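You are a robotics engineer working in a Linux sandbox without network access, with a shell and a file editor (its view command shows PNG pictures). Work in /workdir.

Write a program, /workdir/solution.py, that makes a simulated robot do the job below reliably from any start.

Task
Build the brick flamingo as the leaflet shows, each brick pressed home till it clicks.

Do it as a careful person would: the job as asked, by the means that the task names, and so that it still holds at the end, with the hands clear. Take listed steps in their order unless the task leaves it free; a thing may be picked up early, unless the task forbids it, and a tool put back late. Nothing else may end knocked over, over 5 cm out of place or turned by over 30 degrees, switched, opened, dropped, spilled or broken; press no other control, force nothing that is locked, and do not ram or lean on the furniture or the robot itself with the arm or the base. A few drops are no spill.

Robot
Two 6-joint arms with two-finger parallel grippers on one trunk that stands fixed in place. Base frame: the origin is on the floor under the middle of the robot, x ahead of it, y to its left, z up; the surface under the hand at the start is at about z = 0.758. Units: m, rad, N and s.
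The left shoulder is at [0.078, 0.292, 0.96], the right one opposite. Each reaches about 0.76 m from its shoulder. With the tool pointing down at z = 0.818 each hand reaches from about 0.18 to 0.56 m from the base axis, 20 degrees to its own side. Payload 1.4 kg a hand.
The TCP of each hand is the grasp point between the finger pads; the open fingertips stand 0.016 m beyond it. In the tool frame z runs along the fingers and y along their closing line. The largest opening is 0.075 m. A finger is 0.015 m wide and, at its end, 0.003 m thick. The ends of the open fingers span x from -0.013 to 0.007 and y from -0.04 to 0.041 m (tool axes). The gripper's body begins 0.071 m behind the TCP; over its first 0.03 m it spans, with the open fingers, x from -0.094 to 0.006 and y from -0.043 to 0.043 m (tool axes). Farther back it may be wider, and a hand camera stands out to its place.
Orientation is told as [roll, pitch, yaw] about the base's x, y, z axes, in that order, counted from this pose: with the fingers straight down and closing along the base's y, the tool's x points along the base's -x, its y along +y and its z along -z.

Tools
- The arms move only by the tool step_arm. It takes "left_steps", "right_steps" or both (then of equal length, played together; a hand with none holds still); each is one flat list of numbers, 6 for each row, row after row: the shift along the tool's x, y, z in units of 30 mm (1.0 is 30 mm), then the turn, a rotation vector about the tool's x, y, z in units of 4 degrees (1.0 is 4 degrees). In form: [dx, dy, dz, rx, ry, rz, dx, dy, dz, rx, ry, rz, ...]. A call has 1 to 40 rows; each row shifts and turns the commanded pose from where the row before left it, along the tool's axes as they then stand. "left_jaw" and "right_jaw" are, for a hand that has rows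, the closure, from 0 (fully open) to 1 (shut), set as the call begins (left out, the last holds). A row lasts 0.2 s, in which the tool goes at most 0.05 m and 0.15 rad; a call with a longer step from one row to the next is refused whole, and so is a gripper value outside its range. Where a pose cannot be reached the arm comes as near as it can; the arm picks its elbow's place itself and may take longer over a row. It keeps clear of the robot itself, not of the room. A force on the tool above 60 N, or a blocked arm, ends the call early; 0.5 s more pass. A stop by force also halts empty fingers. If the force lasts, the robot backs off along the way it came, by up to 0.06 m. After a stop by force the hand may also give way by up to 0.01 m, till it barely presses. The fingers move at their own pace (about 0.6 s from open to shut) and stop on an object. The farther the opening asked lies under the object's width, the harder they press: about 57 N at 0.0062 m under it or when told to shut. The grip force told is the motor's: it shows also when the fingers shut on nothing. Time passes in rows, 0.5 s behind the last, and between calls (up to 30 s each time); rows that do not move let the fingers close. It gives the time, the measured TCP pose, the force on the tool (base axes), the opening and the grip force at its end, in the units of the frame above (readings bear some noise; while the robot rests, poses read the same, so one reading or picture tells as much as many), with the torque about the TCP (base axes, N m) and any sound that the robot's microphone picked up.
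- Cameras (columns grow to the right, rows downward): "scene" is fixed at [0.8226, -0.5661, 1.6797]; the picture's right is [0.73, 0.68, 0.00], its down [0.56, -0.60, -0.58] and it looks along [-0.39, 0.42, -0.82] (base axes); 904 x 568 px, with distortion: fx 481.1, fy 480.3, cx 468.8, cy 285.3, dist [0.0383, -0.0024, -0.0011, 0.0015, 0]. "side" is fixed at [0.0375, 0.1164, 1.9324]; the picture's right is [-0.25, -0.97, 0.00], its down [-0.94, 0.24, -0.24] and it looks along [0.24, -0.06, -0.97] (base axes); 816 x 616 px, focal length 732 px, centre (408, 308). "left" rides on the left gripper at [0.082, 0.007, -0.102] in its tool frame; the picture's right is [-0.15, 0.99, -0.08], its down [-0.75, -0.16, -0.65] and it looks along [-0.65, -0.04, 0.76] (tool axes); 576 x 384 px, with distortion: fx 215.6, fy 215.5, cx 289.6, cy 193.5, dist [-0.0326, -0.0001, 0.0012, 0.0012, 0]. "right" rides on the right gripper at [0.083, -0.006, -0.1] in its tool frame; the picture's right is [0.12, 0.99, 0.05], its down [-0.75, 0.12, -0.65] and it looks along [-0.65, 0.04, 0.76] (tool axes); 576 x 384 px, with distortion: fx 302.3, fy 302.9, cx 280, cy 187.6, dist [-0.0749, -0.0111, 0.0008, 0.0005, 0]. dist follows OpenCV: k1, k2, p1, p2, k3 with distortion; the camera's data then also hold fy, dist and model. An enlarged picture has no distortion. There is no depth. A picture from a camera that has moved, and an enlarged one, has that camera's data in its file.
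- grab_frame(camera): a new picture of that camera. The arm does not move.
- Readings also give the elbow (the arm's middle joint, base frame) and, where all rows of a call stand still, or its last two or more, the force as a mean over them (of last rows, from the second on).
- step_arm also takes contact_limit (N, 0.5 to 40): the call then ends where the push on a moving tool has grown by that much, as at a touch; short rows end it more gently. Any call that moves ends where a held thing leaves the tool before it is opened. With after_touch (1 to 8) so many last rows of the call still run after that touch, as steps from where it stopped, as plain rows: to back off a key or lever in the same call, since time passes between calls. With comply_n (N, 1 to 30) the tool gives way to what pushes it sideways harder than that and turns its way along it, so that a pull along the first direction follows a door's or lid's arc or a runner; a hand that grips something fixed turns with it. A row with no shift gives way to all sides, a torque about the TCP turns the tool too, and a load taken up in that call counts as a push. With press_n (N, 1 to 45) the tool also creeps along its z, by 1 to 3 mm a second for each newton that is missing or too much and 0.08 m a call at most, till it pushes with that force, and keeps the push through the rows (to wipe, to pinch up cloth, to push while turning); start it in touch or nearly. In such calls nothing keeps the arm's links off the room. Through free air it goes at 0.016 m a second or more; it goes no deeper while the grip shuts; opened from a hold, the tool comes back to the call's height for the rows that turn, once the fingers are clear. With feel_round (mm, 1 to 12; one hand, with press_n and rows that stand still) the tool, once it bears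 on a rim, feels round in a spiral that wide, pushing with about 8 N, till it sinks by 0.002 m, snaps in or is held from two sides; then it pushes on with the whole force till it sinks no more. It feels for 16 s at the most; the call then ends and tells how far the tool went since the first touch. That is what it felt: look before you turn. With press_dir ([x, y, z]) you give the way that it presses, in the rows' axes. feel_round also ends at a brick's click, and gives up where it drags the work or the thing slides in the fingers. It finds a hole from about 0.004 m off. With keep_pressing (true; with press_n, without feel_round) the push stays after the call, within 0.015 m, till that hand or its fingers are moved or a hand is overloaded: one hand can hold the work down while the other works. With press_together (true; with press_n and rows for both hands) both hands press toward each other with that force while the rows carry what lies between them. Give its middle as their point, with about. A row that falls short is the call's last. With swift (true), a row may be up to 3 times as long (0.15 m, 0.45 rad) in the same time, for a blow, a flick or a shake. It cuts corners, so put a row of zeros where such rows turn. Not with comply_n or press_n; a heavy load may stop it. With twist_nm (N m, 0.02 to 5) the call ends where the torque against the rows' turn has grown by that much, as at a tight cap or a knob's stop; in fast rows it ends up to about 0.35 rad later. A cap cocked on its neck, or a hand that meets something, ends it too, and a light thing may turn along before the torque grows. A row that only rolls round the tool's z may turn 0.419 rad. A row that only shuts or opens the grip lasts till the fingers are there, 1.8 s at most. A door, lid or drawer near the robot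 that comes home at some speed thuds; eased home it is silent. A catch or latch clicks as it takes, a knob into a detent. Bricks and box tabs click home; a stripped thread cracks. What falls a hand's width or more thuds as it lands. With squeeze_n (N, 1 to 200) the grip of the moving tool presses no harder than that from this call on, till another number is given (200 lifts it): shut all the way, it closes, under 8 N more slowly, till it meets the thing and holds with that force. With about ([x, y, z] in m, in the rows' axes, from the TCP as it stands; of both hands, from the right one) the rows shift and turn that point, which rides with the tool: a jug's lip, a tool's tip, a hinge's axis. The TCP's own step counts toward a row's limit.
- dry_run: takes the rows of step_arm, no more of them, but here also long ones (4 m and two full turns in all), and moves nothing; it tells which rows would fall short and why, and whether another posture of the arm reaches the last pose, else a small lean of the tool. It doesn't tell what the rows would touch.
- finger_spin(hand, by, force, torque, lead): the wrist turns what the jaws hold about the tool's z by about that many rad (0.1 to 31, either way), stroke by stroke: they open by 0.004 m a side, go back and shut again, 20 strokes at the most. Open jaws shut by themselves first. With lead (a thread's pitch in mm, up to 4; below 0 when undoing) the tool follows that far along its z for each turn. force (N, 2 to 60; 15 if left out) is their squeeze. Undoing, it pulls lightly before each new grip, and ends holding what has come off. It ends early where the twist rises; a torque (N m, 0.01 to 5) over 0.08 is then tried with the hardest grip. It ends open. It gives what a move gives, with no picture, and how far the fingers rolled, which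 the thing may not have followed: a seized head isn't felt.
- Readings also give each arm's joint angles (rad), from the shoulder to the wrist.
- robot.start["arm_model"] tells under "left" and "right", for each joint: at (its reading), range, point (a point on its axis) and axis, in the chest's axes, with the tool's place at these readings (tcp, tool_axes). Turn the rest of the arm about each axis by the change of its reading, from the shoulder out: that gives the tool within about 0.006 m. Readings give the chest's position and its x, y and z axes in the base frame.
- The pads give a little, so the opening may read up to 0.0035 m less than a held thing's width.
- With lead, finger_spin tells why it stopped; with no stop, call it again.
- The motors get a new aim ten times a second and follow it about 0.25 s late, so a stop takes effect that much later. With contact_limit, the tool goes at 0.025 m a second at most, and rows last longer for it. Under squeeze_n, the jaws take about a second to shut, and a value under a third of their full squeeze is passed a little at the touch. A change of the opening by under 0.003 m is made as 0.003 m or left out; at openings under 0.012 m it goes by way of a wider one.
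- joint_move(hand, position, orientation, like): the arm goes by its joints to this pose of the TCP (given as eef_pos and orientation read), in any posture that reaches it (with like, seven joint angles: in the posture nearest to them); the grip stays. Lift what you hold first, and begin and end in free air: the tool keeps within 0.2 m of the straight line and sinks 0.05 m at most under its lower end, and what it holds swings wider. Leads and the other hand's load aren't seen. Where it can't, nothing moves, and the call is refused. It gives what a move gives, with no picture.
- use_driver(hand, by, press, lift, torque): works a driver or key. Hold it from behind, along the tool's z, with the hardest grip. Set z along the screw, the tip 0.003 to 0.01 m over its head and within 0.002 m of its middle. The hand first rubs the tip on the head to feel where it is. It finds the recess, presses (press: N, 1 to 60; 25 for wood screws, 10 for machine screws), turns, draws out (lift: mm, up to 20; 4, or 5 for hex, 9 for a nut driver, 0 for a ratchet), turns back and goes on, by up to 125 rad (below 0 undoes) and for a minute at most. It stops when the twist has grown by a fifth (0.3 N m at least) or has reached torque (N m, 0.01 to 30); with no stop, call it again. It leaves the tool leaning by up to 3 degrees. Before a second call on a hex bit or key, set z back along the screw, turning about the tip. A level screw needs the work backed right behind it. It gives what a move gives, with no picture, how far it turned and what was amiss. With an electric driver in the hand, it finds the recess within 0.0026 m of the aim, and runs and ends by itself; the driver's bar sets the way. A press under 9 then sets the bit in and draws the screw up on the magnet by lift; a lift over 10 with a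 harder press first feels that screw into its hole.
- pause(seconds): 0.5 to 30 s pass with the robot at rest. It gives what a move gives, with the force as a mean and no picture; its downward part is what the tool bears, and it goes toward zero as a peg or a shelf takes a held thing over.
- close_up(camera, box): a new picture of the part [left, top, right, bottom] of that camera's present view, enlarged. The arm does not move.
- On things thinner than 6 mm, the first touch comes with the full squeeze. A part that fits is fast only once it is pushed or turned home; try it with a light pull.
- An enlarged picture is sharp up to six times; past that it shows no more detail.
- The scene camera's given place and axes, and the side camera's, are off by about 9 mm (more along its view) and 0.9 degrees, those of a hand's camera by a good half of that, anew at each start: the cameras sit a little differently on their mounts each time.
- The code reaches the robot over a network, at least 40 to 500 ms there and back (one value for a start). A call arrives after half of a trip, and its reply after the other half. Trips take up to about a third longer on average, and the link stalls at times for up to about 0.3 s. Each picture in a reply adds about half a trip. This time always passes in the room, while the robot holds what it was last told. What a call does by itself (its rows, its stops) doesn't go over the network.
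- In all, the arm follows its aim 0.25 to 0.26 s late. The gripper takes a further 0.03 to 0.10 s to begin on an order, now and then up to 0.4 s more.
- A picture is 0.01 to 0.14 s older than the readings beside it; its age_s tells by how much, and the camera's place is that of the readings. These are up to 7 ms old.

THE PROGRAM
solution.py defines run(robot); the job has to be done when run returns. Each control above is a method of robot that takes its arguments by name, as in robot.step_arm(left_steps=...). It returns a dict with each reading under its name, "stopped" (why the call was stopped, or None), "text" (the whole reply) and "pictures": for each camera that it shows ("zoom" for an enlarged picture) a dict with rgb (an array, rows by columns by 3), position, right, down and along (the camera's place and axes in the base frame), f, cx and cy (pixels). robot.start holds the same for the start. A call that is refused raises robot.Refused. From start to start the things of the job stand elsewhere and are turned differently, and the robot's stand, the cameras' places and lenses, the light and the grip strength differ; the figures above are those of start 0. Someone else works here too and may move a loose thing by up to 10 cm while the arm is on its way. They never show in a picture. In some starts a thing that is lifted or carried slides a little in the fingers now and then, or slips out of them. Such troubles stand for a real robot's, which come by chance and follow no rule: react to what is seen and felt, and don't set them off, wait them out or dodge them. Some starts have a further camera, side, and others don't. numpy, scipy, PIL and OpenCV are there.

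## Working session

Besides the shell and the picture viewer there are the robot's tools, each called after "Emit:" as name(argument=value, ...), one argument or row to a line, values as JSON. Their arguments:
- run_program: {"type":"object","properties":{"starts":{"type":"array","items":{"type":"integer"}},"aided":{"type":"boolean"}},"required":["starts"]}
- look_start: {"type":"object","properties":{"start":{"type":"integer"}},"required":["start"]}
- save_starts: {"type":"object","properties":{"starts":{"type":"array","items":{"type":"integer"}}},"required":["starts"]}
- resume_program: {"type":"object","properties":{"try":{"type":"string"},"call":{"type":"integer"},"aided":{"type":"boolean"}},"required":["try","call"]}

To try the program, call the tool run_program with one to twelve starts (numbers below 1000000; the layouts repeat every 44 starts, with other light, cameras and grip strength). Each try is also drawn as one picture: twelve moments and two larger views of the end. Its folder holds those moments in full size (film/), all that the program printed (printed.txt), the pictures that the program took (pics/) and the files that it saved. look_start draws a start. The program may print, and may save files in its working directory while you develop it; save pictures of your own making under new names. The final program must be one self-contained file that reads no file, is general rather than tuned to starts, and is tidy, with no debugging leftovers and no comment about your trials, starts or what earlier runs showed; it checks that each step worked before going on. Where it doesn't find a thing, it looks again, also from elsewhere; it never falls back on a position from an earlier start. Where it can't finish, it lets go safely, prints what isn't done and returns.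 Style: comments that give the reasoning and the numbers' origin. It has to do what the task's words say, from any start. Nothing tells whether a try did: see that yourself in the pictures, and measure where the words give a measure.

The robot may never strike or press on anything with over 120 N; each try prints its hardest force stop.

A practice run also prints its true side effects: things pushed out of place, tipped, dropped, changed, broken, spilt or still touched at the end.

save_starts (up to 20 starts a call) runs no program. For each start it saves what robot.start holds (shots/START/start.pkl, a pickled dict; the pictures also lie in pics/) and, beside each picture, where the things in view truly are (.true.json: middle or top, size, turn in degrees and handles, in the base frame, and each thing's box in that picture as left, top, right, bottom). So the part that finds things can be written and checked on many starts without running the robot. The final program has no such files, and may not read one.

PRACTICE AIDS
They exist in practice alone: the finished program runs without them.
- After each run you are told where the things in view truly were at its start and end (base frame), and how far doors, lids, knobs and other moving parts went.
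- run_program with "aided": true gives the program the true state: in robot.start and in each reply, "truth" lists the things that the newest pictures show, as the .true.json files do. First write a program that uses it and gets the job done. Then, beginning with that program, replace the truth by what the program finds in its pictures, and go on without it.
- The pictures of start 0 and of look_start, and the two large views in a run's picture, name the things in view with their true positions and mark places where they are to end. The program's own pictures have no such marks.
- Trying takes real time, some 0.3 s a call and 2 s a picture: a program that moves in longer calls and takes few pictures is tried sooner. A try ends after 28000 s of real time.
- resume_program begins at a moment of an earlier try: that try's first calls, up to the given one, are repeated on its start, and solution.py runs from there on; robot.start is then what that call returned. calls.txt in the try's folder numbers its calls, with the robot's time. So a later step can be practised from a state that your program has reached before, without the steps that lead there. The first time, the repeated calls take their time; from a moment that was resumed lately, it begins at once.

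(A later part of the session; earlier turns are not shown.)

```bash
cd /workdir && cat src/h_plan.py
```

```text
from g_bench import *


# ----------------------------------------------------------------------------
# Choosing grips, places to put a brick down, paths and viewpoints
# ----------------------------------------------------------------------------

PAD = np.array([-2, 0, 8]) * MM       # middle of the part of a pad that lies on a brick
FINGER_ROOM = 7 * MM                  # the open fingers stand this far off a brick's sides
RAKE_GAP = 40 * MM                    # from this opening on, the gripper's racks are drawn in
LIFT = 32 * MM                        # clears a neighbouring brick and its studs
HOVER = 8 * MM                        # a brick this far over its place is just clear of the studs
EASY_REACH = 0.44                     # from an arm's axis; beyond it the hand begins to lean
# Choices are weighed in one measure, in which an extra putting down and picking up costs:
REGRIP = 2.5


class Grips:
    """Ways to hold one kind of brick, as tool frames in the brick's frame."""

    def __init__(self, shape, frames, width=None):
        self.shape, self.frames = shape, np.asarray(frames)
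        across = np.abs(self.frames[:, :2, 1])
        square = np.linalg.norm(across, axis=1) if shape.form == "round" else across.max(1)
        self.skew = np.arccos(np.minimum(square, 1)).round(3)          # between the pads and the sides
        # A pad is about 30 mm long at a brick's top.
        self.width = (2 * shape.half[across.argmax(1)] + 30 * MM * np.tan(self.skew)).round(3)
        if width:
            self.width[:] = width
        self.lean = np.arccos(np.clip(-self.frames[:, 2, 2], -1, 1))
        self.pad = apply(self.frames, [PAD])[:, 0]

    def askew(self, twist, cant):
        """The same grips, turned about the upright and tipped toward one finger."""
        return Grips(self.shape, [shift(*pad) @ spin(EZ, twist) @ spin(np.cross(T[:3, 1], EZ), cant) @ shift(*-pad) @ T
                                  for T, pad in zip(self.frames, self.pad)])


def leaning_hand(lean, tip):
    """The tool leaning toward its camera, with its pads over the origin and
    the lowest corner of its fingers at the height tip."""
    T = spin(EY, -lean) @ FINGERS_DOWN @ shift(*-PAD)
    return shift(z=tip - apply(T, np.array(Finger.OUTLINE[2:5]) * MM)[:, 2].min()) @ T


def all_grips(shape):
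    """The hand leans to reach far out or high up, or to keep clear of something."""
    headings = {"round": range(0, 360, 15), "slope": (0, 180), "box": (0, 90, 180, 270)}[shape.form]
    tips = (1.5,) if shape.height < BRICK_HEIGHT else (5, 8.5, 12)
    hands = [leaning_hand(lean * DEG, tip * MM) for lean in (-38, -30, -20, -10, 0, 10, 20, 30, 38, 45, 51)
             for tip in tips]
    middle = shift(x=-3 * MM * (shape.form == "slope"))
    frames = []
    for heading in headings:
        length, width = shape.half[::-1] if heading % 180 else shape.half
        if 2 * width < WIDEST - 8 * MM:
            frames += [middle @ spin(EZ, heading * DEG) @ shift(x=along * MM) @ hand for hand in hands
                       for along in (-32, -16, -8, 0, 8, 16, 32) if not along or abs(along * MM) < length - 14 * MM]
    return Grips(shape, frames)


GRIPS = {shape: all_grips(shape) for shape in SHAPES[1:]}
# Where the hand can't get square to a brick, it comes askew and rights the brick as it shuts.
SKEWS = np.array([(0, 0), (0, -15), (0, 15), (-14, 0), (14, 0), (-28, 0), (28, 0)]) * DEG
SKEWED = {shape: [grips.askew(*skew) for skew in SKEWS[:1 if shape.form == "round" else None]]
          for shape, grips in GRIPS.items()}


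def like_turns(shape):
    """The turns of a brick that make no difference to gripping it."""
    return spin(EZ, np.arange(0, 360, 15) * DEG) if shape.form == "round" else shape.turns


def at_best_turn(shape, costs):
    """For each of a brick's grips, the least cost among those that differ from it by such a turn."""
    count = len(like_turns(shape))
    return np.tile(np.reshape(costs, (len(costs), count, -1)).min(1), count)


def strain(arm, poses, least):
    """A cost that grows toward the end of the arm's reach, for working at these
    poses and lifting off them."""
    ease = np.minimum(arm.ease(poses), arm.ease(shift(z=LIFT) @ poses) + least / 2)
    near = least / np.maximum(ease, least / 2)
    return np.where(near < 1.8, 0.03 / least * near + 0.15 * near ** 4, np.inf)


def crowding(arm, grips, poses, cost, relief, bench=None):
    """The cost, raised steeply where the hand comes near something; with a bench,
    also where it comes down on clutter, whose height is only a guess."""
    # Beside a thin plate the fingertips have to go down between the studs.
    margin = 4.5 * MM if grips.shape.height == BRICK_HEIGHT else -2.5 * MM
    for width in np.unique(grips.width):
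        chosen = np.isfinite(cost) & (grips.width == width)
        placed = apply(poses[chosen], arm.hull(width - 2 * MM, width + 2 * FINGER_ROOM + 3 * MM))
        lack = np.maximum(margin + read_map(relief, placed) - placed[..., 2], 9 * MM * near_trunk(placed)).max(-1)
        cost[chosen] += np.where(lack < 8 * MM, (lack / (1.7 * MM)) ** 2, np.inf)
        if bench:
            depth = (bench.table + CLUTTER_HEIGHT - placed[..., 2]) * read_map(bench.clutter, placed)
            cost[chosen] += np.clip(depth.max(-1) / (3 * MM), 0, 3)
    return cost


def doubt(bench, poses):
    """A cost for tool poses like those at which something went wrong before."""
    return sum(3 * bell((poses - tried)[..., :3, 0], 0.4) * bell((poses - tried)[..., :3, 3], 30 * MM)
               for tried in bench.failed)


def taking_cost(arm, grips, T, relief, bench):
    """For each grip, the cost of picking a brick up at T, or of putting it down there."""
    poses = shift(z=max(bench.table - T[2, 3], 0)) @ T @ grips.frames
    cost = strain(arm, poses, 0.02) + (grips.lean / (35 * DEG)) ** 2 + doubt(bench, poses)
    cost += np.linalg.norm(grips.pad[:, :2], axis=1) / (60 * MM) + grips.pad[:, 2] / (25 * MM)
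    return crowding(arm, grips, poses, cost, relief, bench)


def approach_height(T):
    """A hand that leans toward its camera has to be higher for that to look down on the brick."""
    return 50 * MM + 60 * MM * np.maximum(-T[..., 2, 0], 0)


def picking_cost(arms, brick, relief, bench):
    """The cost of picking a brick up with each skew, arm and grip; it is higher
    where the camera can't see the brick."""
    costs = []
    for grips, arm in itertools.product(SKEWED[brick.shape], arms):
        poses = brick.pose @ grips.frames
        eyes = (poses @ arm.mount)[:, :3, 3] + np.outer(approach_height(poses), EZ)
        costs.append(taking_cost(arm, grips, brick.pose, relief, bench) + 5.5 * np.sqrt(grips.skew / (14 * DEG))
                     + 5 * hidden(relief, eyes, brick.pose[:3, 3]))
    return np.reshape(costs, (-1, len(arms), len(costs[0])))


def seat_of(step):
    """The middle of the studs that carry this step's brick, on the plate."""
    shape, slot = FLAMINGO[step]
    studs = np.vstack([apply(T, np.insert(part.studs.centres, 2, part.height, 1)) for part, T in FLAMINGO[:step]])
    return studs[(np.abs(apply(inv(slot), studs)) < np.r_[shape.half, MM]).all(1)].mean(0)


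def fitting_cost(arm, grips, step, bench, relief):
    """For each of the brick's like turns and each grip, the cost of pressing it
    on: best with an upright hand right over the studs."""
    shape, slot = FLAMINGO[step]
    slots = slot @ shape.turns
    poses = (bench.plate @ slots)[:, None] @ grips.frames
    off = np.linalg.norm((apply(slots, grips.pad) - seat_of(step))[..., :2], axis=-1)
    cost = 4 * strain(arm, poses, 0.08) + (grips.lean / (16 * DEG)) ** 2 + (off / (8 * MM)) ** 2 + doubt(bench, poses)
    cost[:, (grips.lean > 35 * DEG) | (grips.skew > 5 * DEG)] = np.inf
    # Past the brick, the camera has to see the model close under it.
    corners = np.vstack([apply(T, part.corners) for part, T in FLAMINGO[:step]])
    for way, index in np.argwhere(np.isfinite(cost)):
        below = apply(inv(slots[way]), corners)
        seen = ~shape.body.hides(below - HOVER * EZ, (grips.frames[index] @ arm.mount)[:3, 3])
        cost[way, index] += (min(below[seen, 2].max(initial=-60 * MM), 0) / (25 * MM)) ** 2
    return crowding(arm, grips, poses, cost, relief)


def free_spots(bench, shape, room, most=28):
    """Frames at which a brick could be put down, spread over the table, and a
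    cost for each that grows as things stand nearer."""
    places = lattice(np.arange(0.15, 0.62, 0.012), np.arange(-0.6, 0.6, 0.012), [bench.table])
    # Near the middle both arms reach, so those places come first.
    worth = np.minimum(read_map(room, places), shape.reach + 30 * MM) - 0.06 * np.abs(places[:, 1])
    worth -= 0.03 * places[:, 0]
    chosen = []
    for place in places[np.argsort(-worth)]:
        if len(chosen) < most and read_map(room, place) > shape.half.min() + 10 * MM \
                and all(norm(place - other) > 0.035 + 0.15 * abs(place[1]) for other in chosen):
            chosen.append(place)
    yaws = [0] if shape.form == "round" else np.arange(0, 360 / shape.symmetry, 30) * DEG
    spots = np.array([shift(*place) @ spin(EZ, yaw) for place in chosen for yaw in yaws]).reshape(-1, 4, 4)
    gap = read_map(room, apply(spots, shape.sole)).min(-1)
    return spots[gap > 10 * MM], 15 * MM / gap[gap > 10 * MM]


class Route:
    """The cheapest ways to get a brick onto the model. Where no single grip of
    one arm suits both ends, the brick is put down and taken anew on the way."""

    def __init__(self, bench, arms, brick):
        self.bench, self.arms, self.brick = bench, arms, brick
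        self.renew()

    def renew(self):
        self.relief, self.spots = self.bench.relief(without=[self.brick]), None

    def plan_stops(self):
        """For each free spot, the cost of going on from there with one or two grips."""
        bench, grips = self.bench, GRIPS[self.brick.shape]
        self.spots, tight = free_spots(bench, grips.shape, bench.free_room(self.relief))
        handling = np.stack([self.handling(arm, grips, self.relief) for arm in self.arms], 1)
        finish = np.array([self.fitting(arm, grips).min(0) for arm in self.arms])
        for _ in range(2):
            self.onward = REGRIP + tight + (handling + finish).min((1, 2))
            stopping = (handling + self.onward[:, None, None]).min(0, initial=np.inf)
            finish = np.minimum(finish, at_best_turn(grips.shape, stopping))

    def handling(self, arm, grips, relief):
        costs = [taking_cost(arm, grips, spot, relief, self.bench) for spot in self.spots]
        return np.reshape(costs, (-1, len(grips.frames)))

    def fitting(self, arm, grips):
        return fitting_cost(arm, grips, len(self.bench.built), self.bench, self.relief)

    def stopping(self, arm, grips):
        """For each spot and grip, the cost of putting the brick down there and going on."""
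        if self.spots is None:
            self.plan_stops()
        return self.handling(arm, grips, self.relief) + self.onward[:, None]

    def plan(self):
        """Choose the arm and the grip to pick the brick up with; gives the whole way's cost."""
        grips, taking = GRIPS[self.brick.shape], picking_cost(self.arms, self.brick, self.relief, self.bench)
        finish = np.array([self.fitting(arm, grips).min(0) for arm in self.arms])
        if (taking + finish).min() >= taking.min() + finish.min() + REGRIP + 1.5:
            stopping = [self.stopping(arm, grips).min(0, initial=np.inf) for arm in self.arms]
            finish = np.minimum(finish, at_best_turn(grips.shape, stopping))
        skew, which, index = np.unravel_index((taking + finish).argmin(), taking.shape)
        self.arm, self.square, self.grip = self.arms[which], grips.frames[index], SKEWED[grips.shape][skew].frames[index]
        return (taking + finish).min()


class Clearing(Route):
    """The ways to move a brick to where it can still be reached later, when the
    table will look like the future relief."""

    def __init__(self, bench, arms, brick, future):
        super().__init__(bench, arms, brick)
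        self.future = future

    def fitting(self, arm, grips):
        return np.full((1, len(grips.frames)), np.inf)

    def plan_stops(self):
        grips, relief = GRIPS[self.brick.shape], np.maximum(self.relief, self.future)
        self.spots, tight = free_spots(self.bench, grips.shape, self.bench.free_room(relief))
        self.onward = 2 * tight + np.hstack([self.handling(arm, grips, relief) for arm in self.arms]).min(1)


def walled_in(bench, arms):
    """Clearings for the bricks that will be hard to get at once the model has grown."""
    for brick in list(bench.loose):
        last_use = max(step for step, (shape, _) in enumerate(FLAMINGO) if shape is brick.shape)
        if norm((brick.pose - bench.plate)[:3, 3]) < 0.25 and last_use > len(bench.built):
            now, later = (bench.relief([brick], parts=parts) for parts in (bench.built, FLAMINGO[:last_use]))
            if picking_cost(arms, brick, later, bench).min() > picking_cost(arms, brick, now, bench).min() + REGRIP + 2:
                yield Clearing(bench, arms, brick, later)


def best_slide(bench, arms):
    """The shift that brings the plate within easy reach, if one is worth the
    trouble, and clearings for the bricks that lie in its way."""
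    moves = lattice(np.arange(-16, 3) * 0.01, np.arange(-15, 16) * 0.01, [0])
    length, way = np.linalg.norm(moves, axis=1), np.linspace(0, moves, 9)[1:]
    far = np.min([np.linalg.norm((bench.plate[:3, 3] + moves - arm.kin.base)[:, :2], axis=1) for arm in arms], axis=0)
    cost = (np.maximum(far - EASY_REACH, 0) / 0.026) ** 3 + 3 * REGRIP * (length > 0) + 20 * length
    swept = way[:, :, None] + apply(bench.plate, BASE.sole)
    standing = distance_map((bench.clutter > 0) | (bench.relief(bench.loose, parts=[]) > bench.table + MM))
    cost += 600 * length * (read_map(standing, swept) < 4 * MM).any(2).mean(0)
    cost += (read_map(distance_map(bench.top), swept[-1]).max(1) / (8 * MM)) ** 2
    blocking = {}
    for brick in bench.loose:
        beyond = np.abs(apply(inv(bench.plate), apply(brick.pose, brick.shape.corners) - way[:, :, None]))[..., :2] - BASE.half
        gap = beyond.max(3).min(2)
        blocking[brick] = (length > 0) & ((gap.min(0) < 4 * MM) | (gap[-1] < 14 * MM))
    best = (cost + 1.5 * REGRIP * sum(blocking.values())).argmin()
    trace("   slide plan", far[length == 0][0], moves[best] / MM, far[best], cost[best], sum(b[best] for b in blocking.values())) if far[length == 0][0] > 0.48 else 0  # DEV
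    future = bench.relief(bench.loose, parts=FLAMINGO, plate=shift(*moves[best]) @ bench.plate, margin=10 * MM)
    return moves[best], [Clearing(bench, arms, brick, future) for brick in blocking if blocking[brick][best]]


def rakes(shape):
    """Ways to hook one fingertip between a brick's studs. Tipped toward that
    finger, the hand can lean more, and so reach farther, than for a grip."""
    hook = shift(*shape.studs.centres.mean(0), shape.height + MM)
    frames = [hook @ spin(EZ, heading * DEG) @ spin(EX, side * cant * DEG) @ FINGERS_DOWN
              @ shift(0, side * (RAKE_GAP / 2 + 3 * MM), -16 * MM)
              for heading in range(0, 360, 10) for side in (1, -1) for cant in (20, 35, 50, 58, 64, 69)]
    return Grips(shape, frames, RAKE_GAP - 2 * FINGER_ROOM)


def best_rake(bench, arms, brick):
    """The arm, the hook and the shift with which to draw a brick to where it is
    easier to grip; None if that isn't worth the trouble."""
    relief = bench.relief([brick])

    def trouble(T):
        misses = sum(norm((tried - T)[:3, 3]) < 45 * MM for tried in bench.failed)
        return picking_cost(arms, Brick(brick.shape, T), relief, bench).min() + 3 * misses

    best, hooks = (trouble(brick.pose) - 2 * REGRIP, None), rakes(brick.shape)
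    costs = np.array([taking_cost(arm, hooks, brick.pose, relief, bench) for arm in arms])
    which, index = np.unravel_index(costs.argmin(), costs.shape)
    arm, hook, room = arms[which], hooks.frames[index], bench.free_room(relief)
    for heading in spin(EZ, np.arange(0, 360, 20) * DEG):
        way = np.array([shift(*length * heading[:3, 0]) @ brick.pose for length in np.arange(1, 14) * 0.01])
        along = Grips(brick.shape, inv(brick.pose) @ way @ hook, hooks.width[0])
        cost = np.maximum.accumulate(np.maximum(taking_cost(arm, along, brick.pose, relief, bench), costs.min()))
        cost += np.cumsum(read_map(room, apply(way, brick.shape.sole)).min(1) < 2 * MM)
        for T, so_far in zip(way[3::3], cost[3::3]):
            if so_far < best[0]:
                best = min(best, (so_far + trouble(T), (arm, hook, (T - brick.pose)[:3, 3])), key=lambda option: option[0])
    return best[1]


def plate_grips():
    """The plate is too wide for the jaws, so the fingertips pinch three rows of its studs."""
    frames = [shift(*stud) @ spin(EZ, heading * DEG) @ leaning_hand(lean * DEG, PLATE_HEIGHT)
              for heading in (0, 90, 180, 270) for lean in (0, 12, 24, 35, 44) for stud in BASE.studs.centres
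              if (np.abs(stud) < BASE.half - PITCH)[0 if heading % 180 else 1]]
    return Grips(BASE, frames, 2 * (PITCH + STUD_RADIUS))


def best_path(bench, arm, goal, gap):
    """Joint angles to go through for the tool to get to goal. Paths stay low
    and over the table, so that a brick that slips out neither tumbles nor is lost."""
    points, tight, wide = arm.bulk(gap), bench.relief(), bench.relief(margin=18 * MM)
    ends, limits = (arm.pose, goal), arm.kin.limits.T + arm.offsets + [[0.04], [-0.04]]
    limits[0, 2] = 20 * DEG - arm.kin.fore_angle

    def bypass(T, height, inward):
        move = -inward * unit((T[:3, 3] - arm.kin.base) * [1, 1, 0]) + max(height - T[2, 3], 0) * EZ
        q = arm.kin.inverse(shift(*move) @ T)
        return np.clip(q, *limits) if move.any() else q

    best = np.inf, None
    for detour in sorted(lattice([0, 0.03, 0.07, 0.12, 0.17, 0.22], *[[0, 0.06, 0.14]] * 2), key=sum):
        if 6 * detour.sum() > best[0]:
            break
        height = min(T[2, 3] for T in ends) + detour[0]
        path = [arm.joints, *(bypass(T, height, inward) for T, inward in zip(ends, detour[1:])), arm.kin.inverse(goal)]
        poses = arm.kin.forward(np.vstack([np.linspace(a, b, int(np.abs(b - a) @ [20, 20, 20, 10, 10, 5]) + 2)[1:]
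                                           for a, b in zip(path, path[1:])]))
        cost = 6 * detour.sum() + 30 * np.sum(clearance(tight, poses, points) < 3 * MM)
        cost += np.sum(np.clip(1 - clearance(wide, poses, points) / (18 * MM), 0, 1))
        cost += 30 * np.sum(near_trunk(apply(poses, points)).max(1) ** 2)
        if arm.held:
            cost += 0.1 * np.sum(read_map(bench.top, poses[:, :3, 3]) == 0)
        best = min(best, (cost, path), key=lambda option: option[0])
    if best[0] > 20: trace("   tight path", best[0])  # DEV
    return [b for a, b in zip(best[1], best[1][1:]) if np.abs(b - a).max() > 1e-6]


# Camera frames (in the tool's axes) round a target: bearing, elevation, distance, twist.
VIEW_PLAN = lattice(np.arange(-60, 61, 30) * DEG, np.array([38, 50, 62, 75, 88, 100]) * DEG,
                    [0.21, 0.27, 0.34, 0.42, 0.5, 0.6], np.array([-60, 0, 60]) * DEG)
VIEWS = np.array([spin(EZ, bearing) @ spin(EY, elevation - np.pi / 2) @ shift(z=distance) @ spin(EZ, twist)
                  @ spin(EY, CLEAR_VIEW) @ FINGERS_DOWN for bearing, elevation, distance, twist in VIEW_PLAN])


def viewpoints(bench, arm, target, distance):
    """Tool poses from which the hand's camera sees the target, best first: from
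    about that distance, steeply, and without a long way to go."""
    outward = target - arm.kin.base
    poses = shift(*target) @ spin(EZ, np.arctan2(outward[1], outward[0])) @ VIEWS @ shift(*-arm.mount[:3, 3])
    _, elevation, far, twist = VIEW_PLAN.T
    cost = (np.log(far / distance) / 0.35) ** 2 + ((elevation - 70 * DEG) / (22 * DEG)) ** 2 + np.abs(twist) / 2
    cost += np.abs(arm.kin.inverse(poses) - arm.joints).sum(1) / 4
    points = arm.bulk(WIDEST)
    usable = (arm.ease(poses) > 0.06) & (clearance(bench.relief(margin=20 * MM), poses, points) > 25 * MM)
    usable &= ~near_trunk(apply(poses, points)).any(1)
    cost += 5 * hidden(bench.relief(), (poses @ arm.mount)[:, :3, 3], target)
    return poses[usable][np.argsort(cost[usable])]


def unlike(arm, poses, count):
    """The first of the poses, and then those whose postures differ the most."""
    postures, chosen = arm.kin.inverse(poses), [0]
    while len(chosen) < min(count, len(poses)):
        chosen.append(np.linalg.norm(postures[:, None] - postures[chosen], axis=2).min(1).argmax())
    return poses[chosen[:len(poses)]]
```

```bash
cd /workdir && cat src/j_join.py src/i_look.py
```

```text
from i_look import *


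# ----------------------------------------------------------------------------
# Setting a held brick on its studs and pressing it home
# ----------------------------------------------------------------------------

CATCH = 0.8 * MM          # the studs' bevels draw in a brick that is no farther off ...
CAUGHT = 3.6 * MM         # ... and it then sinks below this height over its place
TOUCH = 3.0               # N; enough to rest on something
SWING, SHOULDER = np.eye(6)[:2]
# A swing of each joint (rad) that is sure to make it slide both ways; it raises the hand.
WIND_UP = np.array([18, -20, -65, 45, 36, 36]) * 1e-3
# Pushes (N), each with its place (mm) along the brick: a tight one is rocked
# home. Push fits take up to 38 N, and the robot stops by itself at 60.
PUSHES = (12, 0), (26, 0), (40, 0), (40, -5), (40, 5), (47, 0)


def off_by(shape, T):
    """How far the worst corner of a brick is beside its place."""
    return np.linalg.norm((apply(T, shape.sole) - shape.sole)[:, :2], axis=1).max()


def push_point(step, aside):
    """Where to push on this step's brick, on the plate. Beyond the legs it would pry the tower off."""
    point = seat_of(step) + aside * MM * EX
    if point[2] > BRICK_HEIGHT:
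        point[0] = np.clip(point[0], -2 * PITCH + 3 * MM, 3 * PITCH - 3 * MM)
    return point


class Joining:
    """The loose plate slides more easily than a brick on its studs, so a miss
    can't be rubbed out. It is measured and mended in the air."""

    def __init__(self, bench, arm, slot):
        self.bench, self.arm, self.slot, self.shape = bench, arm, slot, arm.held.shape
        self.clicks = arm.clicks
        self.off = shift(z=LIFT)             # the brick's frame in that of its place
        self.bias = np.zeros(3)              # what the pictures are found to add to that
        self.level = bench.plate[2, 3]
        # A neighbour in the same layer is passed at a distance.
        last, beside = bench.built[-1][0], (slot - bench.built[-1][1])[:3, 3]
        touching = abs(beside[0]) < self.shape.half[0] + last.half[0] + 2 * MM and abs(beside[2]) < MM
        self.away = 10 * MM * np.sign(beside[0]) * touching * EX

    @property
    def home(self):
        return self.sunk and self.arm.clicks > self.clicks

    @property
    def sunk(self):
        return self.caught and self.off[2, 3] < STUD_HEIGHT / 2

    @property
    def caught(self):
        return self.off[2, 3] < CAUGHT and off_by(self.shape, self.off) < 3 * CATCH

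    def tool_for(self, share, height):
        """The tool pose that holds the brick over its place, with a share of the distance to a neighbour."""
        T = self.bench.plate @ shift(*share * self.away) @ self.slot @ inv(self.arm.held.pose)
        if self.arm.ease(shift(z=HOVER) @ T) < 0:
            raise Interrupted("the brick's place is out of reach with this grip")
        return self.arm.above(T, height)

    def measure(self):
        """Take the brick and its place from one picture, so that the errors of
        the arm and of the camera's mount drop out."""
        bench, arm, shape = self.bench, self.arm, self.shape
        place, brick = bench.plate @ self.slot, arm.pose @ arm.held.pose
        # The plate at the tower's foot fixes the tower's distance best.
        picture = arm.look(np.vstack([ball(apply(brick, shape.middle), shape.reach + 5 * MM),
                                      ball(place[:3, 3], 35 * MM), ball(np.r_[place[:2, 3], self.level], 48 * MM)]), 1.0)
        parts = [(part, inv(self.slot) @ T) for part, T in bench.built]
        beside = [(part, inv(picture.camera) @ place @ T) for part, T in parts if T[2, 3] > -MM]
        held = locate(picture, [(shape, np.eye(4))], brick, 2 * MM, beside)
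        # A brick that has caught may have lifted the model along, or set it down again.
        guesses = place, brick @ inv(self.off), shift(z=self.level - bench.plate[2, 3]) @ place
        model = best_fit((find(picture, parts, guess, radius, [(shape, held.pose)]) for radius in (6 * MM, 13 * MM)
                          for guess in guesses for find in (locate_level, locate)), 0.7)
        if (inv(model.pose) @ held.pose)[2, 3] < BRICK_HEIGHT:
            # Its lower rim is now hidden, or merges with the brick under it, and would
            # mislead; so its distance and turn are kept as they were seen in free air.
            sight = np.r_[unit(inv(held.pose)[:3, 3]), 0, 0, 0] / (0.02 * MM)
            steady = locate(picture, [(shape, np.eye(4))], brick, 2 * MM, beside,
                            belief(2 * MM, 0.05 * DEG) + np.outer(sight, sight))
            held = steady if steady.score > held.score - 0.15 else held
        keep("measure", n=arm.robot.n, step=len(bench.built), slot=self.slot, held=held.pose, model=model.pose, mount=arm.mount, gap=arm.gap, camera=picture.camera)  # DEV
        trace("   measure", held.score, model.score, "off", mmdeg(inv(model.pose) @ held.pose), "slip", mmdeg(inv(arm.held.pose) @ arm.mount @ held.pose)[[0, 2, 4]], "place", mmdeg(inv(place) @ picture.camera @ model.pose)[[0, 1, 2, 5]], "F", arm.force[2])  # DEV
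        if min(held.score, model.score) < 0.4:
            raise Interrupted("the brick or the model is not where it was")
        arm.held.pose, self.off = arm.mount @ held.pose, shift(*-self.bias) @ inv(model.pose) @ held.pose
        bench.plate = upright(picture.camera @ model.pose) @ inv(self.slot)
        if self.off[2, 3] > 0.65 * STUD_HEIGHT:
            self.clicks = arm.clicks         # any click so far came from another joint

    def way_up(self):
        """Commands that lift the brick off; the shoulder goes first, so that it doesn't rub."""
        arm = self.arm
        low, top = arm.kin.inverse(np.array([self.tool_for(0, HOVER), self.tool_for(1, LIFT)]))
        return arm.leading(arm.joints - 0.008 * SHOULDER + np.outer([0, 0.15, 1], top - low))

    def line_up(self, command, aim):
        """Hover where the shoulder alone can lower the brick to the aim, as friction
        then keeps the other joints still, and lower it. Gives the command for that
        hover, and how far the brick landed from where it was expected.

        A small correction would be swallowed by friction or end in a jerk. So each
        one repeats the whole approach, on which the joints lag as they did before.
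        """
        arm = self.arm
        low, side, top = arm.kin.inverse(np.array([self.tool_for(0, HOVER), self.tool_for(1, HOVER + 8 * MM),
                                                   self.tool_for(1, LIFT)]))
        approach = np.array([top + WIND_UP, top, side, low]) - low
        # Far out, the shoulder would rise on a straight way down and then lag on the wrong side.
        approach[:, 1] = np.minimum(approach[:, 1], [-0.06, -0.035, -0.012, 0])
        for attempt in range(14):
            arm.send(np.vstack([self.way_up() if attempt else arm.sent, command + approach]), 7 * MM)
            self.measure()
            if self.caught:
                return command, 0
            place = arm.pose @ arm.held.pose @ inv(self.off) @ shift(*aim)
            turns = np.linspace(-0.01, 0.06, 141)
            # The swing joint creeps on a little the way it came.
            postures = arm.joints - 0.0007 * SWING + np.outer(turns, SHOULDER)
            lowered = inv(place) @ arm.kin.forward(postures) @ arm.held.pose
            touch = np.abs(lowered[:, 2, 3] - STUD_HEIGHT).argmin()
            miss = off_by(self.shape, lowered[touch])
            trace("   hover", attempt, "miss", miss / MM, mmdeg(shift(*aim) @ lowered[touch]), "resid", (arm.read - command) * 1000)  # DEV
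            if miss < CATCH * (0.9 + 0.08 * attempt) and tilt_of(lowered[touch]) < (1 + 0.1 * attempt) * DEG:
                arm.send([command + (turns[touch] + TOUCH * arm.bearing(arm.pose, place[:3, 3])) * SHOULDER], 3 * MM)
                trace("   landed")  # DEV
                self.measure()
                return command, ((self.off - lowered[touch])[:3, 3] - aim) * [1, 1, 0]
            if attempt > 2 and miss > 8 * MM:
                break
            change = arm.kin.inverse(place @ shift(z=STUD_HEIGHT) @ inv(arm.held.pose)) - arm.joints
            rise = (HOVER - STUD_HEIGHT) * (2 if self.off[2, 3] < STUD_HEIGHT + 0.5 * MM else 1)    # more if it rests
            change += 0.0007 * SWING - SHOULDER * rise / norm((place[:3, 3] - arm.kin.base)[:2])
            command = command + change * (1 if miss > 2.5 * MM else 0.7)
        raise Interrupted(f"the {self.shape.name} could not be lined up with its studs")

    def press(self):
        """Push ever harder till the brick clicks, as long as it may be on its studs."""
        arm, bench = self.arm, self.bench
        drop = self.off[2, 3] + bench.plate[2, 3] - self.level
        rest = arm.read + (arm.sent - arm.read).clip(-FRICTION, FRICTION)
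        rest += arm.kin.inverse(shift(z=-drop) @ arm.pose) - arm.joints
        for force, aside in PUSHES:
            if self.home or not self.caught and (force > 30 or off_by(self.shape, self.off) > 2 * CATCH):
                break
            arm.push(rest, force, apply(bench.plate, push_point(len(bench.built), aside)))
            trace("   press", force, "click" * (arm.clicks > self.clicks))  # DEV
            self.measure()
        return rest

    def run(self):
        """Gives the command that leaves the hand at the seated brick without a load."""
        arm = self.arm
        self.measure()
        self.level = self.bench.plate[2, 3]
        command = arm.kin.inverse(self.tool_for(0.3, HOVER + 5 * MM)) - arm.offsets - np.sign(WIND_UP) * FRICTION
        # The pictures may err by some tenths of a millimetre; each miss tells where not to aim.
        aims = lattice(*[np.linspace(-2, 2, 21) * MM] * 2, [0])
        chance, drift = bell(aims, CATCH), 0
        for _ in range(8):
            command, slid = self.line_up(command, aims[chance.argmax()] - drift)
            drift = (drift + slid) / 2
            rest = self.press()
            if self.sunk:
                keep("home", n=arm.robot.n, clicked=self.home)  # DEV
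                return rest
            # On top of the studs the brick's true height is known; pictures err along the line of sight.
            excess, sight = self.off[2, 3] - STUD_HEIGHT, unit((inv(arm.held.pose) @ arm.mount)[:3, 3])
            error = sight * excess * sight[2] / (sight[2] ** 2 + 0.2) * (abs(excess) < 1.6 * MM)
            chance *= 1 - 0.8 * bell(aims - (self.off[:3, 3] - error) * [1, 1, 0], CATCH)
            arm.send(self.way_up(), 7 * MM)
            self.measure()
            if self.caught:                  # so fast that the model came along
                return self.press()
            self.bias += error
        raise Interrupted(f"the {self.shape.name} did not go onto its studs")
from h_plan import *


# ----------------------------------------------------------------------------
# Moving about and looking for things
# ----------------------------------------------------------------------------

class GiveUp(Exception):
    """The job cannot be finished."""


def overlap(shape, T, other, U):
    """Whether two bricks would stand in each other."""
    return any((np.abs(apply(inv(A) @ B, 0.6 * b.sole + b.middle) - a.middle) < np.r_[a.half, 14 * MM]).all(1).any()
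               for a, A, b, B in ((shape, T, other, U), (other, U, shape, T)))


def resting(T):
    """A tilt under a few degrees is the picture's error rather than the brick's."""
    return upright(T) if tilt_of(T) < 5 * DEG else T


class Lookout:
    def __init__(self, robot):
        self.arms = [Arm(robot, hand) for hand in ("left", "right")]
        self.cameras = [FixedCamera(robot, name) for name in ("scene", "side") if name in robot.start["pictures"]]
        self.mishaps = Interrupted, robot.Refused
        self.bench, self.surveyed = Bench(), False
        self.active = None                   # one arm works while the other stands aside
        self.last_seen = None                # where the next brick went missing

    def park(self, arm):
        self.go_near(arm, arm.kin.forward(HOME + [0.7 * arm.side, 0, 0, 0, 0, 0] + arm.offsets))
        arm.anchor()
        self.active = None

    def travel(self, arm, goal, gap=None):
        if self.active not in (None, arm):
            self.park(self.active)
        self.active = arm
        if arm.adrift:
            arm.anchor()
        arm.follow(best_path(self.bench, arm, goal, gap or arm.gap), gap=gap)

    def go_near(self, arm, goal, gap=None):
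        """To look, or to stand aside, it does no harm to fall a little short."""
        try:
            self.travel(arm, goal, gap)
        except Interrupted as why:
            trace("   fell short", why)  # DEV
            if norm((arm.pose - goal)[:3, 3]) > 0.1:
                arm.glide(arm.above(arm.pose, 2 * LIFT))
                self.travel(arm, goal, gap)

    def nearer_arm(self, place):
        return min(self.arms, key=lambda arm: norm(place - arm.kin.base) - 0.05 * (arm is self.active))

    def survey(self):
        """Calibrate the arms, and find the plate, the bricks and what is in the way."""
        bench = self.bench
        for arm in self.arms:
            self.park(arm)
            for swing in (0.3, 0, 0.7):
                if arm.find_fingers():
                    break
                arm.follow([HOME + [swing * arm.side, 0, 0, 0, 0, 0]], gap=WIDEST)    # another background
        self.find_build()
        bench.table = bench.plate[2, 3]
        self.calibrate_arms()
        views = []
        for arm in self.arms[::-1]:
            for swing, pitch in ((-0.8, 0), (-0.8, 0.45), (0, 0.45), (0, 0), (0.8, 0), (0.8, 0.45)):
                self.go_near(arm, arm.kin.forward(np.array([swing * arm.side, 0, 0.1, -0.15 - pitch, 0, 0]) + arm.offsets))
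                picture = arm.look(ball(arm.pose[:3, 3], 1))
                views.append((picture, clear_part(arm, picture)))
        bench.chart(views)
        self.search([shape for shape, _ in FLAMINGO[1:]])
        bench.take_stock()
        self.surveyed = True

    def calibrate_arms(self):
        bench, views = self.bench, []
        for arm in self.arms:
            poses = viewpoints(bench, arm, bench.plate[:3, 3], 0.36)
            for batch in np.array_split(unlike(arm, poses[:60], 12), 2):
                if sum(view[0] is arm for view in views) < 5:
                    for pose in sorted(batch, key=lambda pose: arm.kin.inverse(pose)[5]):
                        self.go_near(arm, pose)
                        fit = self.sight_build(arm, 1.5)
                        if fit:
                            views.append((arm, arm.read, fit.pose))
        if any(sum(view[0] is arm for view in views) < 3 for arm in self.arms):
            raise GiveUp("the base plate could not be seen well enough to calibrate the arms")
        bench.plate = calibrate(views)
        bench.table = bench.plate[2, 3]

    def sight_build(self, arm, margin):
        """The fit of the model in a picture from where the hand is, or None.
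        Only a plate that is seen whole is sure not to be off by a stud."""
        bench, guess = self.bench, self.bench.plate
        screens = [(arm.held.shape, inv(arm.mount) @ arm.held.pose)] if arm.held else []
        for _ in range(2):
            picture = arm.look(apply(guess, BASE.corners), margin)
            fit = recognise_build(picture, bench.table, bench.built, bench.plate, screens)
            if fit and picture.inside(picture.project(apply(fit.pose, BASE.corners)), -5).all():
                return fit
            guess, margin = (picture.camera @ fit.pose, 1.5) if fit else (guess, 2.3)
        return None

    def check_build(self, arm, tries=3):
        """Look where the model stands now; tells whether it was seen."""
        bench = self.bench
        for pose in unlike(arm, viewpoints(bench, arm, bench.plate[:3, 3], 0.3)[:25], tries):
            self.go_near(arm, pose)
            fit = self.sight_build(arm, 1.25)
            if fit:
                bench.plate = upright(arm.camera @ fit.pose)
                return True
        return False

    def find_build(self):
        """Look for the plate all over the middle of the table."""
        bench = self.bench
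        last = shift(0.46, 0, bench.table) if bench.plate is None else bench.plate
        for step in sorted(lattice([-0.12, 0, 0.12], [-0.36, -0.18, 0, 0.18, 0.36], [0]), key=norm):
            bench.plate = shift(*step) @ last
            holder = [arm for arm in self.arms if arm.held]
            if self.check_build(holder[0] if holder else self.nearer_arm(bench.plate[:3, 3]), 1):
                return
        raise GiveUp("the base plate was not found")

    def take_in(self, picture, place, radius, expected=None):
        """Note the bricks that a hand's picture shows round a place. An expected
        brick that isn't there is forgotten."""
        bench = self.bench
        area, furniture = place[:2] + [[-radius], [radius]], bench.relief(without=bench.loose, parts=[])
        # At the picture's border, the end of a long brick would pass for a short one.
        seen = [(s.evidence, Brick(s.shape, resting(s.pose))) for s in recognise(picture, place[2], area)
                if picture.inside(picture.project(apply(s.fit.pose, ball(s.shape.middle, s.shape.reach + 6 * MM)))).all()
                and np.abs(s.pose[:2, 3] - place[:2]).max() < radius - s.shape.reach - 5 * MM
                and s.pose[2, 3] > read_map(furniture, s.pose[:3, 3]) - 15 * MM]     # not one of the leaflet's drawings
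        if expected:
            bench.loose.remove(expected)
            alike = [brick.pose for _, brick in seen if brick.shape is expected.shape
                     and norm((brick.pose - expected.pose)[:3, 3]) < 25 * MM]
            guess = alike[0] if alike else picture.camera @ locate_brick(picture, expected.shape, expected.pose, 14 * MM).pose
            again = Sighting(picture, expected.shape, nearest_turn(expected.shape, guess, expected.pose))
            trace("   again", expected.shape.name, again.score, again.shape is expected.shape, (again.pose - expected.pose)[:3, 3] / MM, tilt_of(again.pose) / DEG, [(b.shape.name, e) for e, b in seen], again.evidence)  # DEV
            if again.shape in (expected.shape, None) and again.score > 0.42:
                # From behind, a slope looks like a narrow brick; a tie goes to the earlier view.
                expected.pose = resting(again.pose)
                seen.append((1.3 * again.evidence, expected))
        for _, brick in sorted(seen, key=lambda option: -option[0]):
            known = [(other.shape, other.pose) for other in bench.loose]
            known += [(shape, bench.plate @ slot) for shape, slot in bench.built[1:]]
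            spare = sum(shape is brick.shape for shape, _ in FLAMINGO[len(bench.built):])
            if spare and not any(overlap(brick.shape, brick.pose, *other) for other in known):
                bench.loose.append(brick)
                if brick is not expected: trace("   new", brick.shape.name, brick.pose[:3, 3] / MM, yaw_of(brick.pose) / DEG, tilt_of(brick.pose) / DEG)  # DEV

    def inspect(self, place, expected=None, choice=0):
        """Take a close look at a place; another choice gives another viewpoint."""
        arm = self.nearer_arm(place)
        poses = unlike(arm, viewpoints(self.bench, arm, place, 0.3)[:20], choice + 1)
        if len(poses):
            self.go_near(arm, poses[-1], WIDEST)
            self.take_in(arm.look(ball(place, 0.085), 1.0), place, 0.13, expected)

    def glimpses(self):
        """(shape, place) of what the fixed cameras show, roughly."""
        if self.active:
            self.park(self.active)
        for camera in self.cameras:
            found = []
            for middle in lattice([0.3, 0.5, 0.7], np.linspace(-0.57, 0.57, 5), [self.bench.table]):
                corners = middle + lattice([-0.125, 0.125], [-0.17, 0.17], [0.01])
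                found += [(s.shape, s.pose[:3, 3])
                          for s in recognise(camera.look(corners), self.bench.table, corners[[0, -1], :2])]
            yield from sorted(found, key=lambda glimpse: glimpse[1][1])

    def search(self, shapes, near=None):
        """Look till these bricks are known: first where one was last, then where
        the fixed cameras show some, then all over the table."""
        bench = self.bench

        def missing():
            known = [brick.shape for brick in bench.loose]
            return {shape for shape in shapes if known.count(shape) < shapes.count(shape)}

        def places():
            if near is not None:
                for step in sorted(lattice(*[[-0.09, 0, 0.09]] * 2, [0]), key=norm):
                    yield np.r_[near[:2], bench.table] + step, None, 0
                    if not step.any() and norm((near - bench.plate[:3, 3])[:2]) < 0.1:      # it may lie on the model
                        for shape, slot in bench.built[:1:-1]:
                            yield apply(bench.plate @ slot, shape.studs.top * EZ), None, 0
            for choice in (0, 1):
                for shape, place in self.glimpses():
                    if shape.colour in {shape.colour for shape in missing()} and not any(
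                            brick.shape is shape and norm(brick.pose[:3, 3] - place) < 0.04 for brick in bench.loose):
                        yield place, None, choice
                for brick in list(bench.loose):          # one may have been taken for another
                    if brick in bench.loose and brick.shape.colour in {shape.colour for shape in missing()}:
                        yield brick.pose[:3, 3], brick, 1 + choice
                for y in np.arange(-0.7, 0.71, 0.14) + 0.07 * choice:
                    for x in np.arange(0.22, 0.8, 0.11) + 0.05 * choice:
                        yield np.array([x, y, bench.table]), None, 0

        where = places()
        while missing():
            look = next(where, None)
            if look is None:
                break
            self.inspect(*look)
        trace("search done, missing", [shape.name for shape in missing()])  # DEV
```

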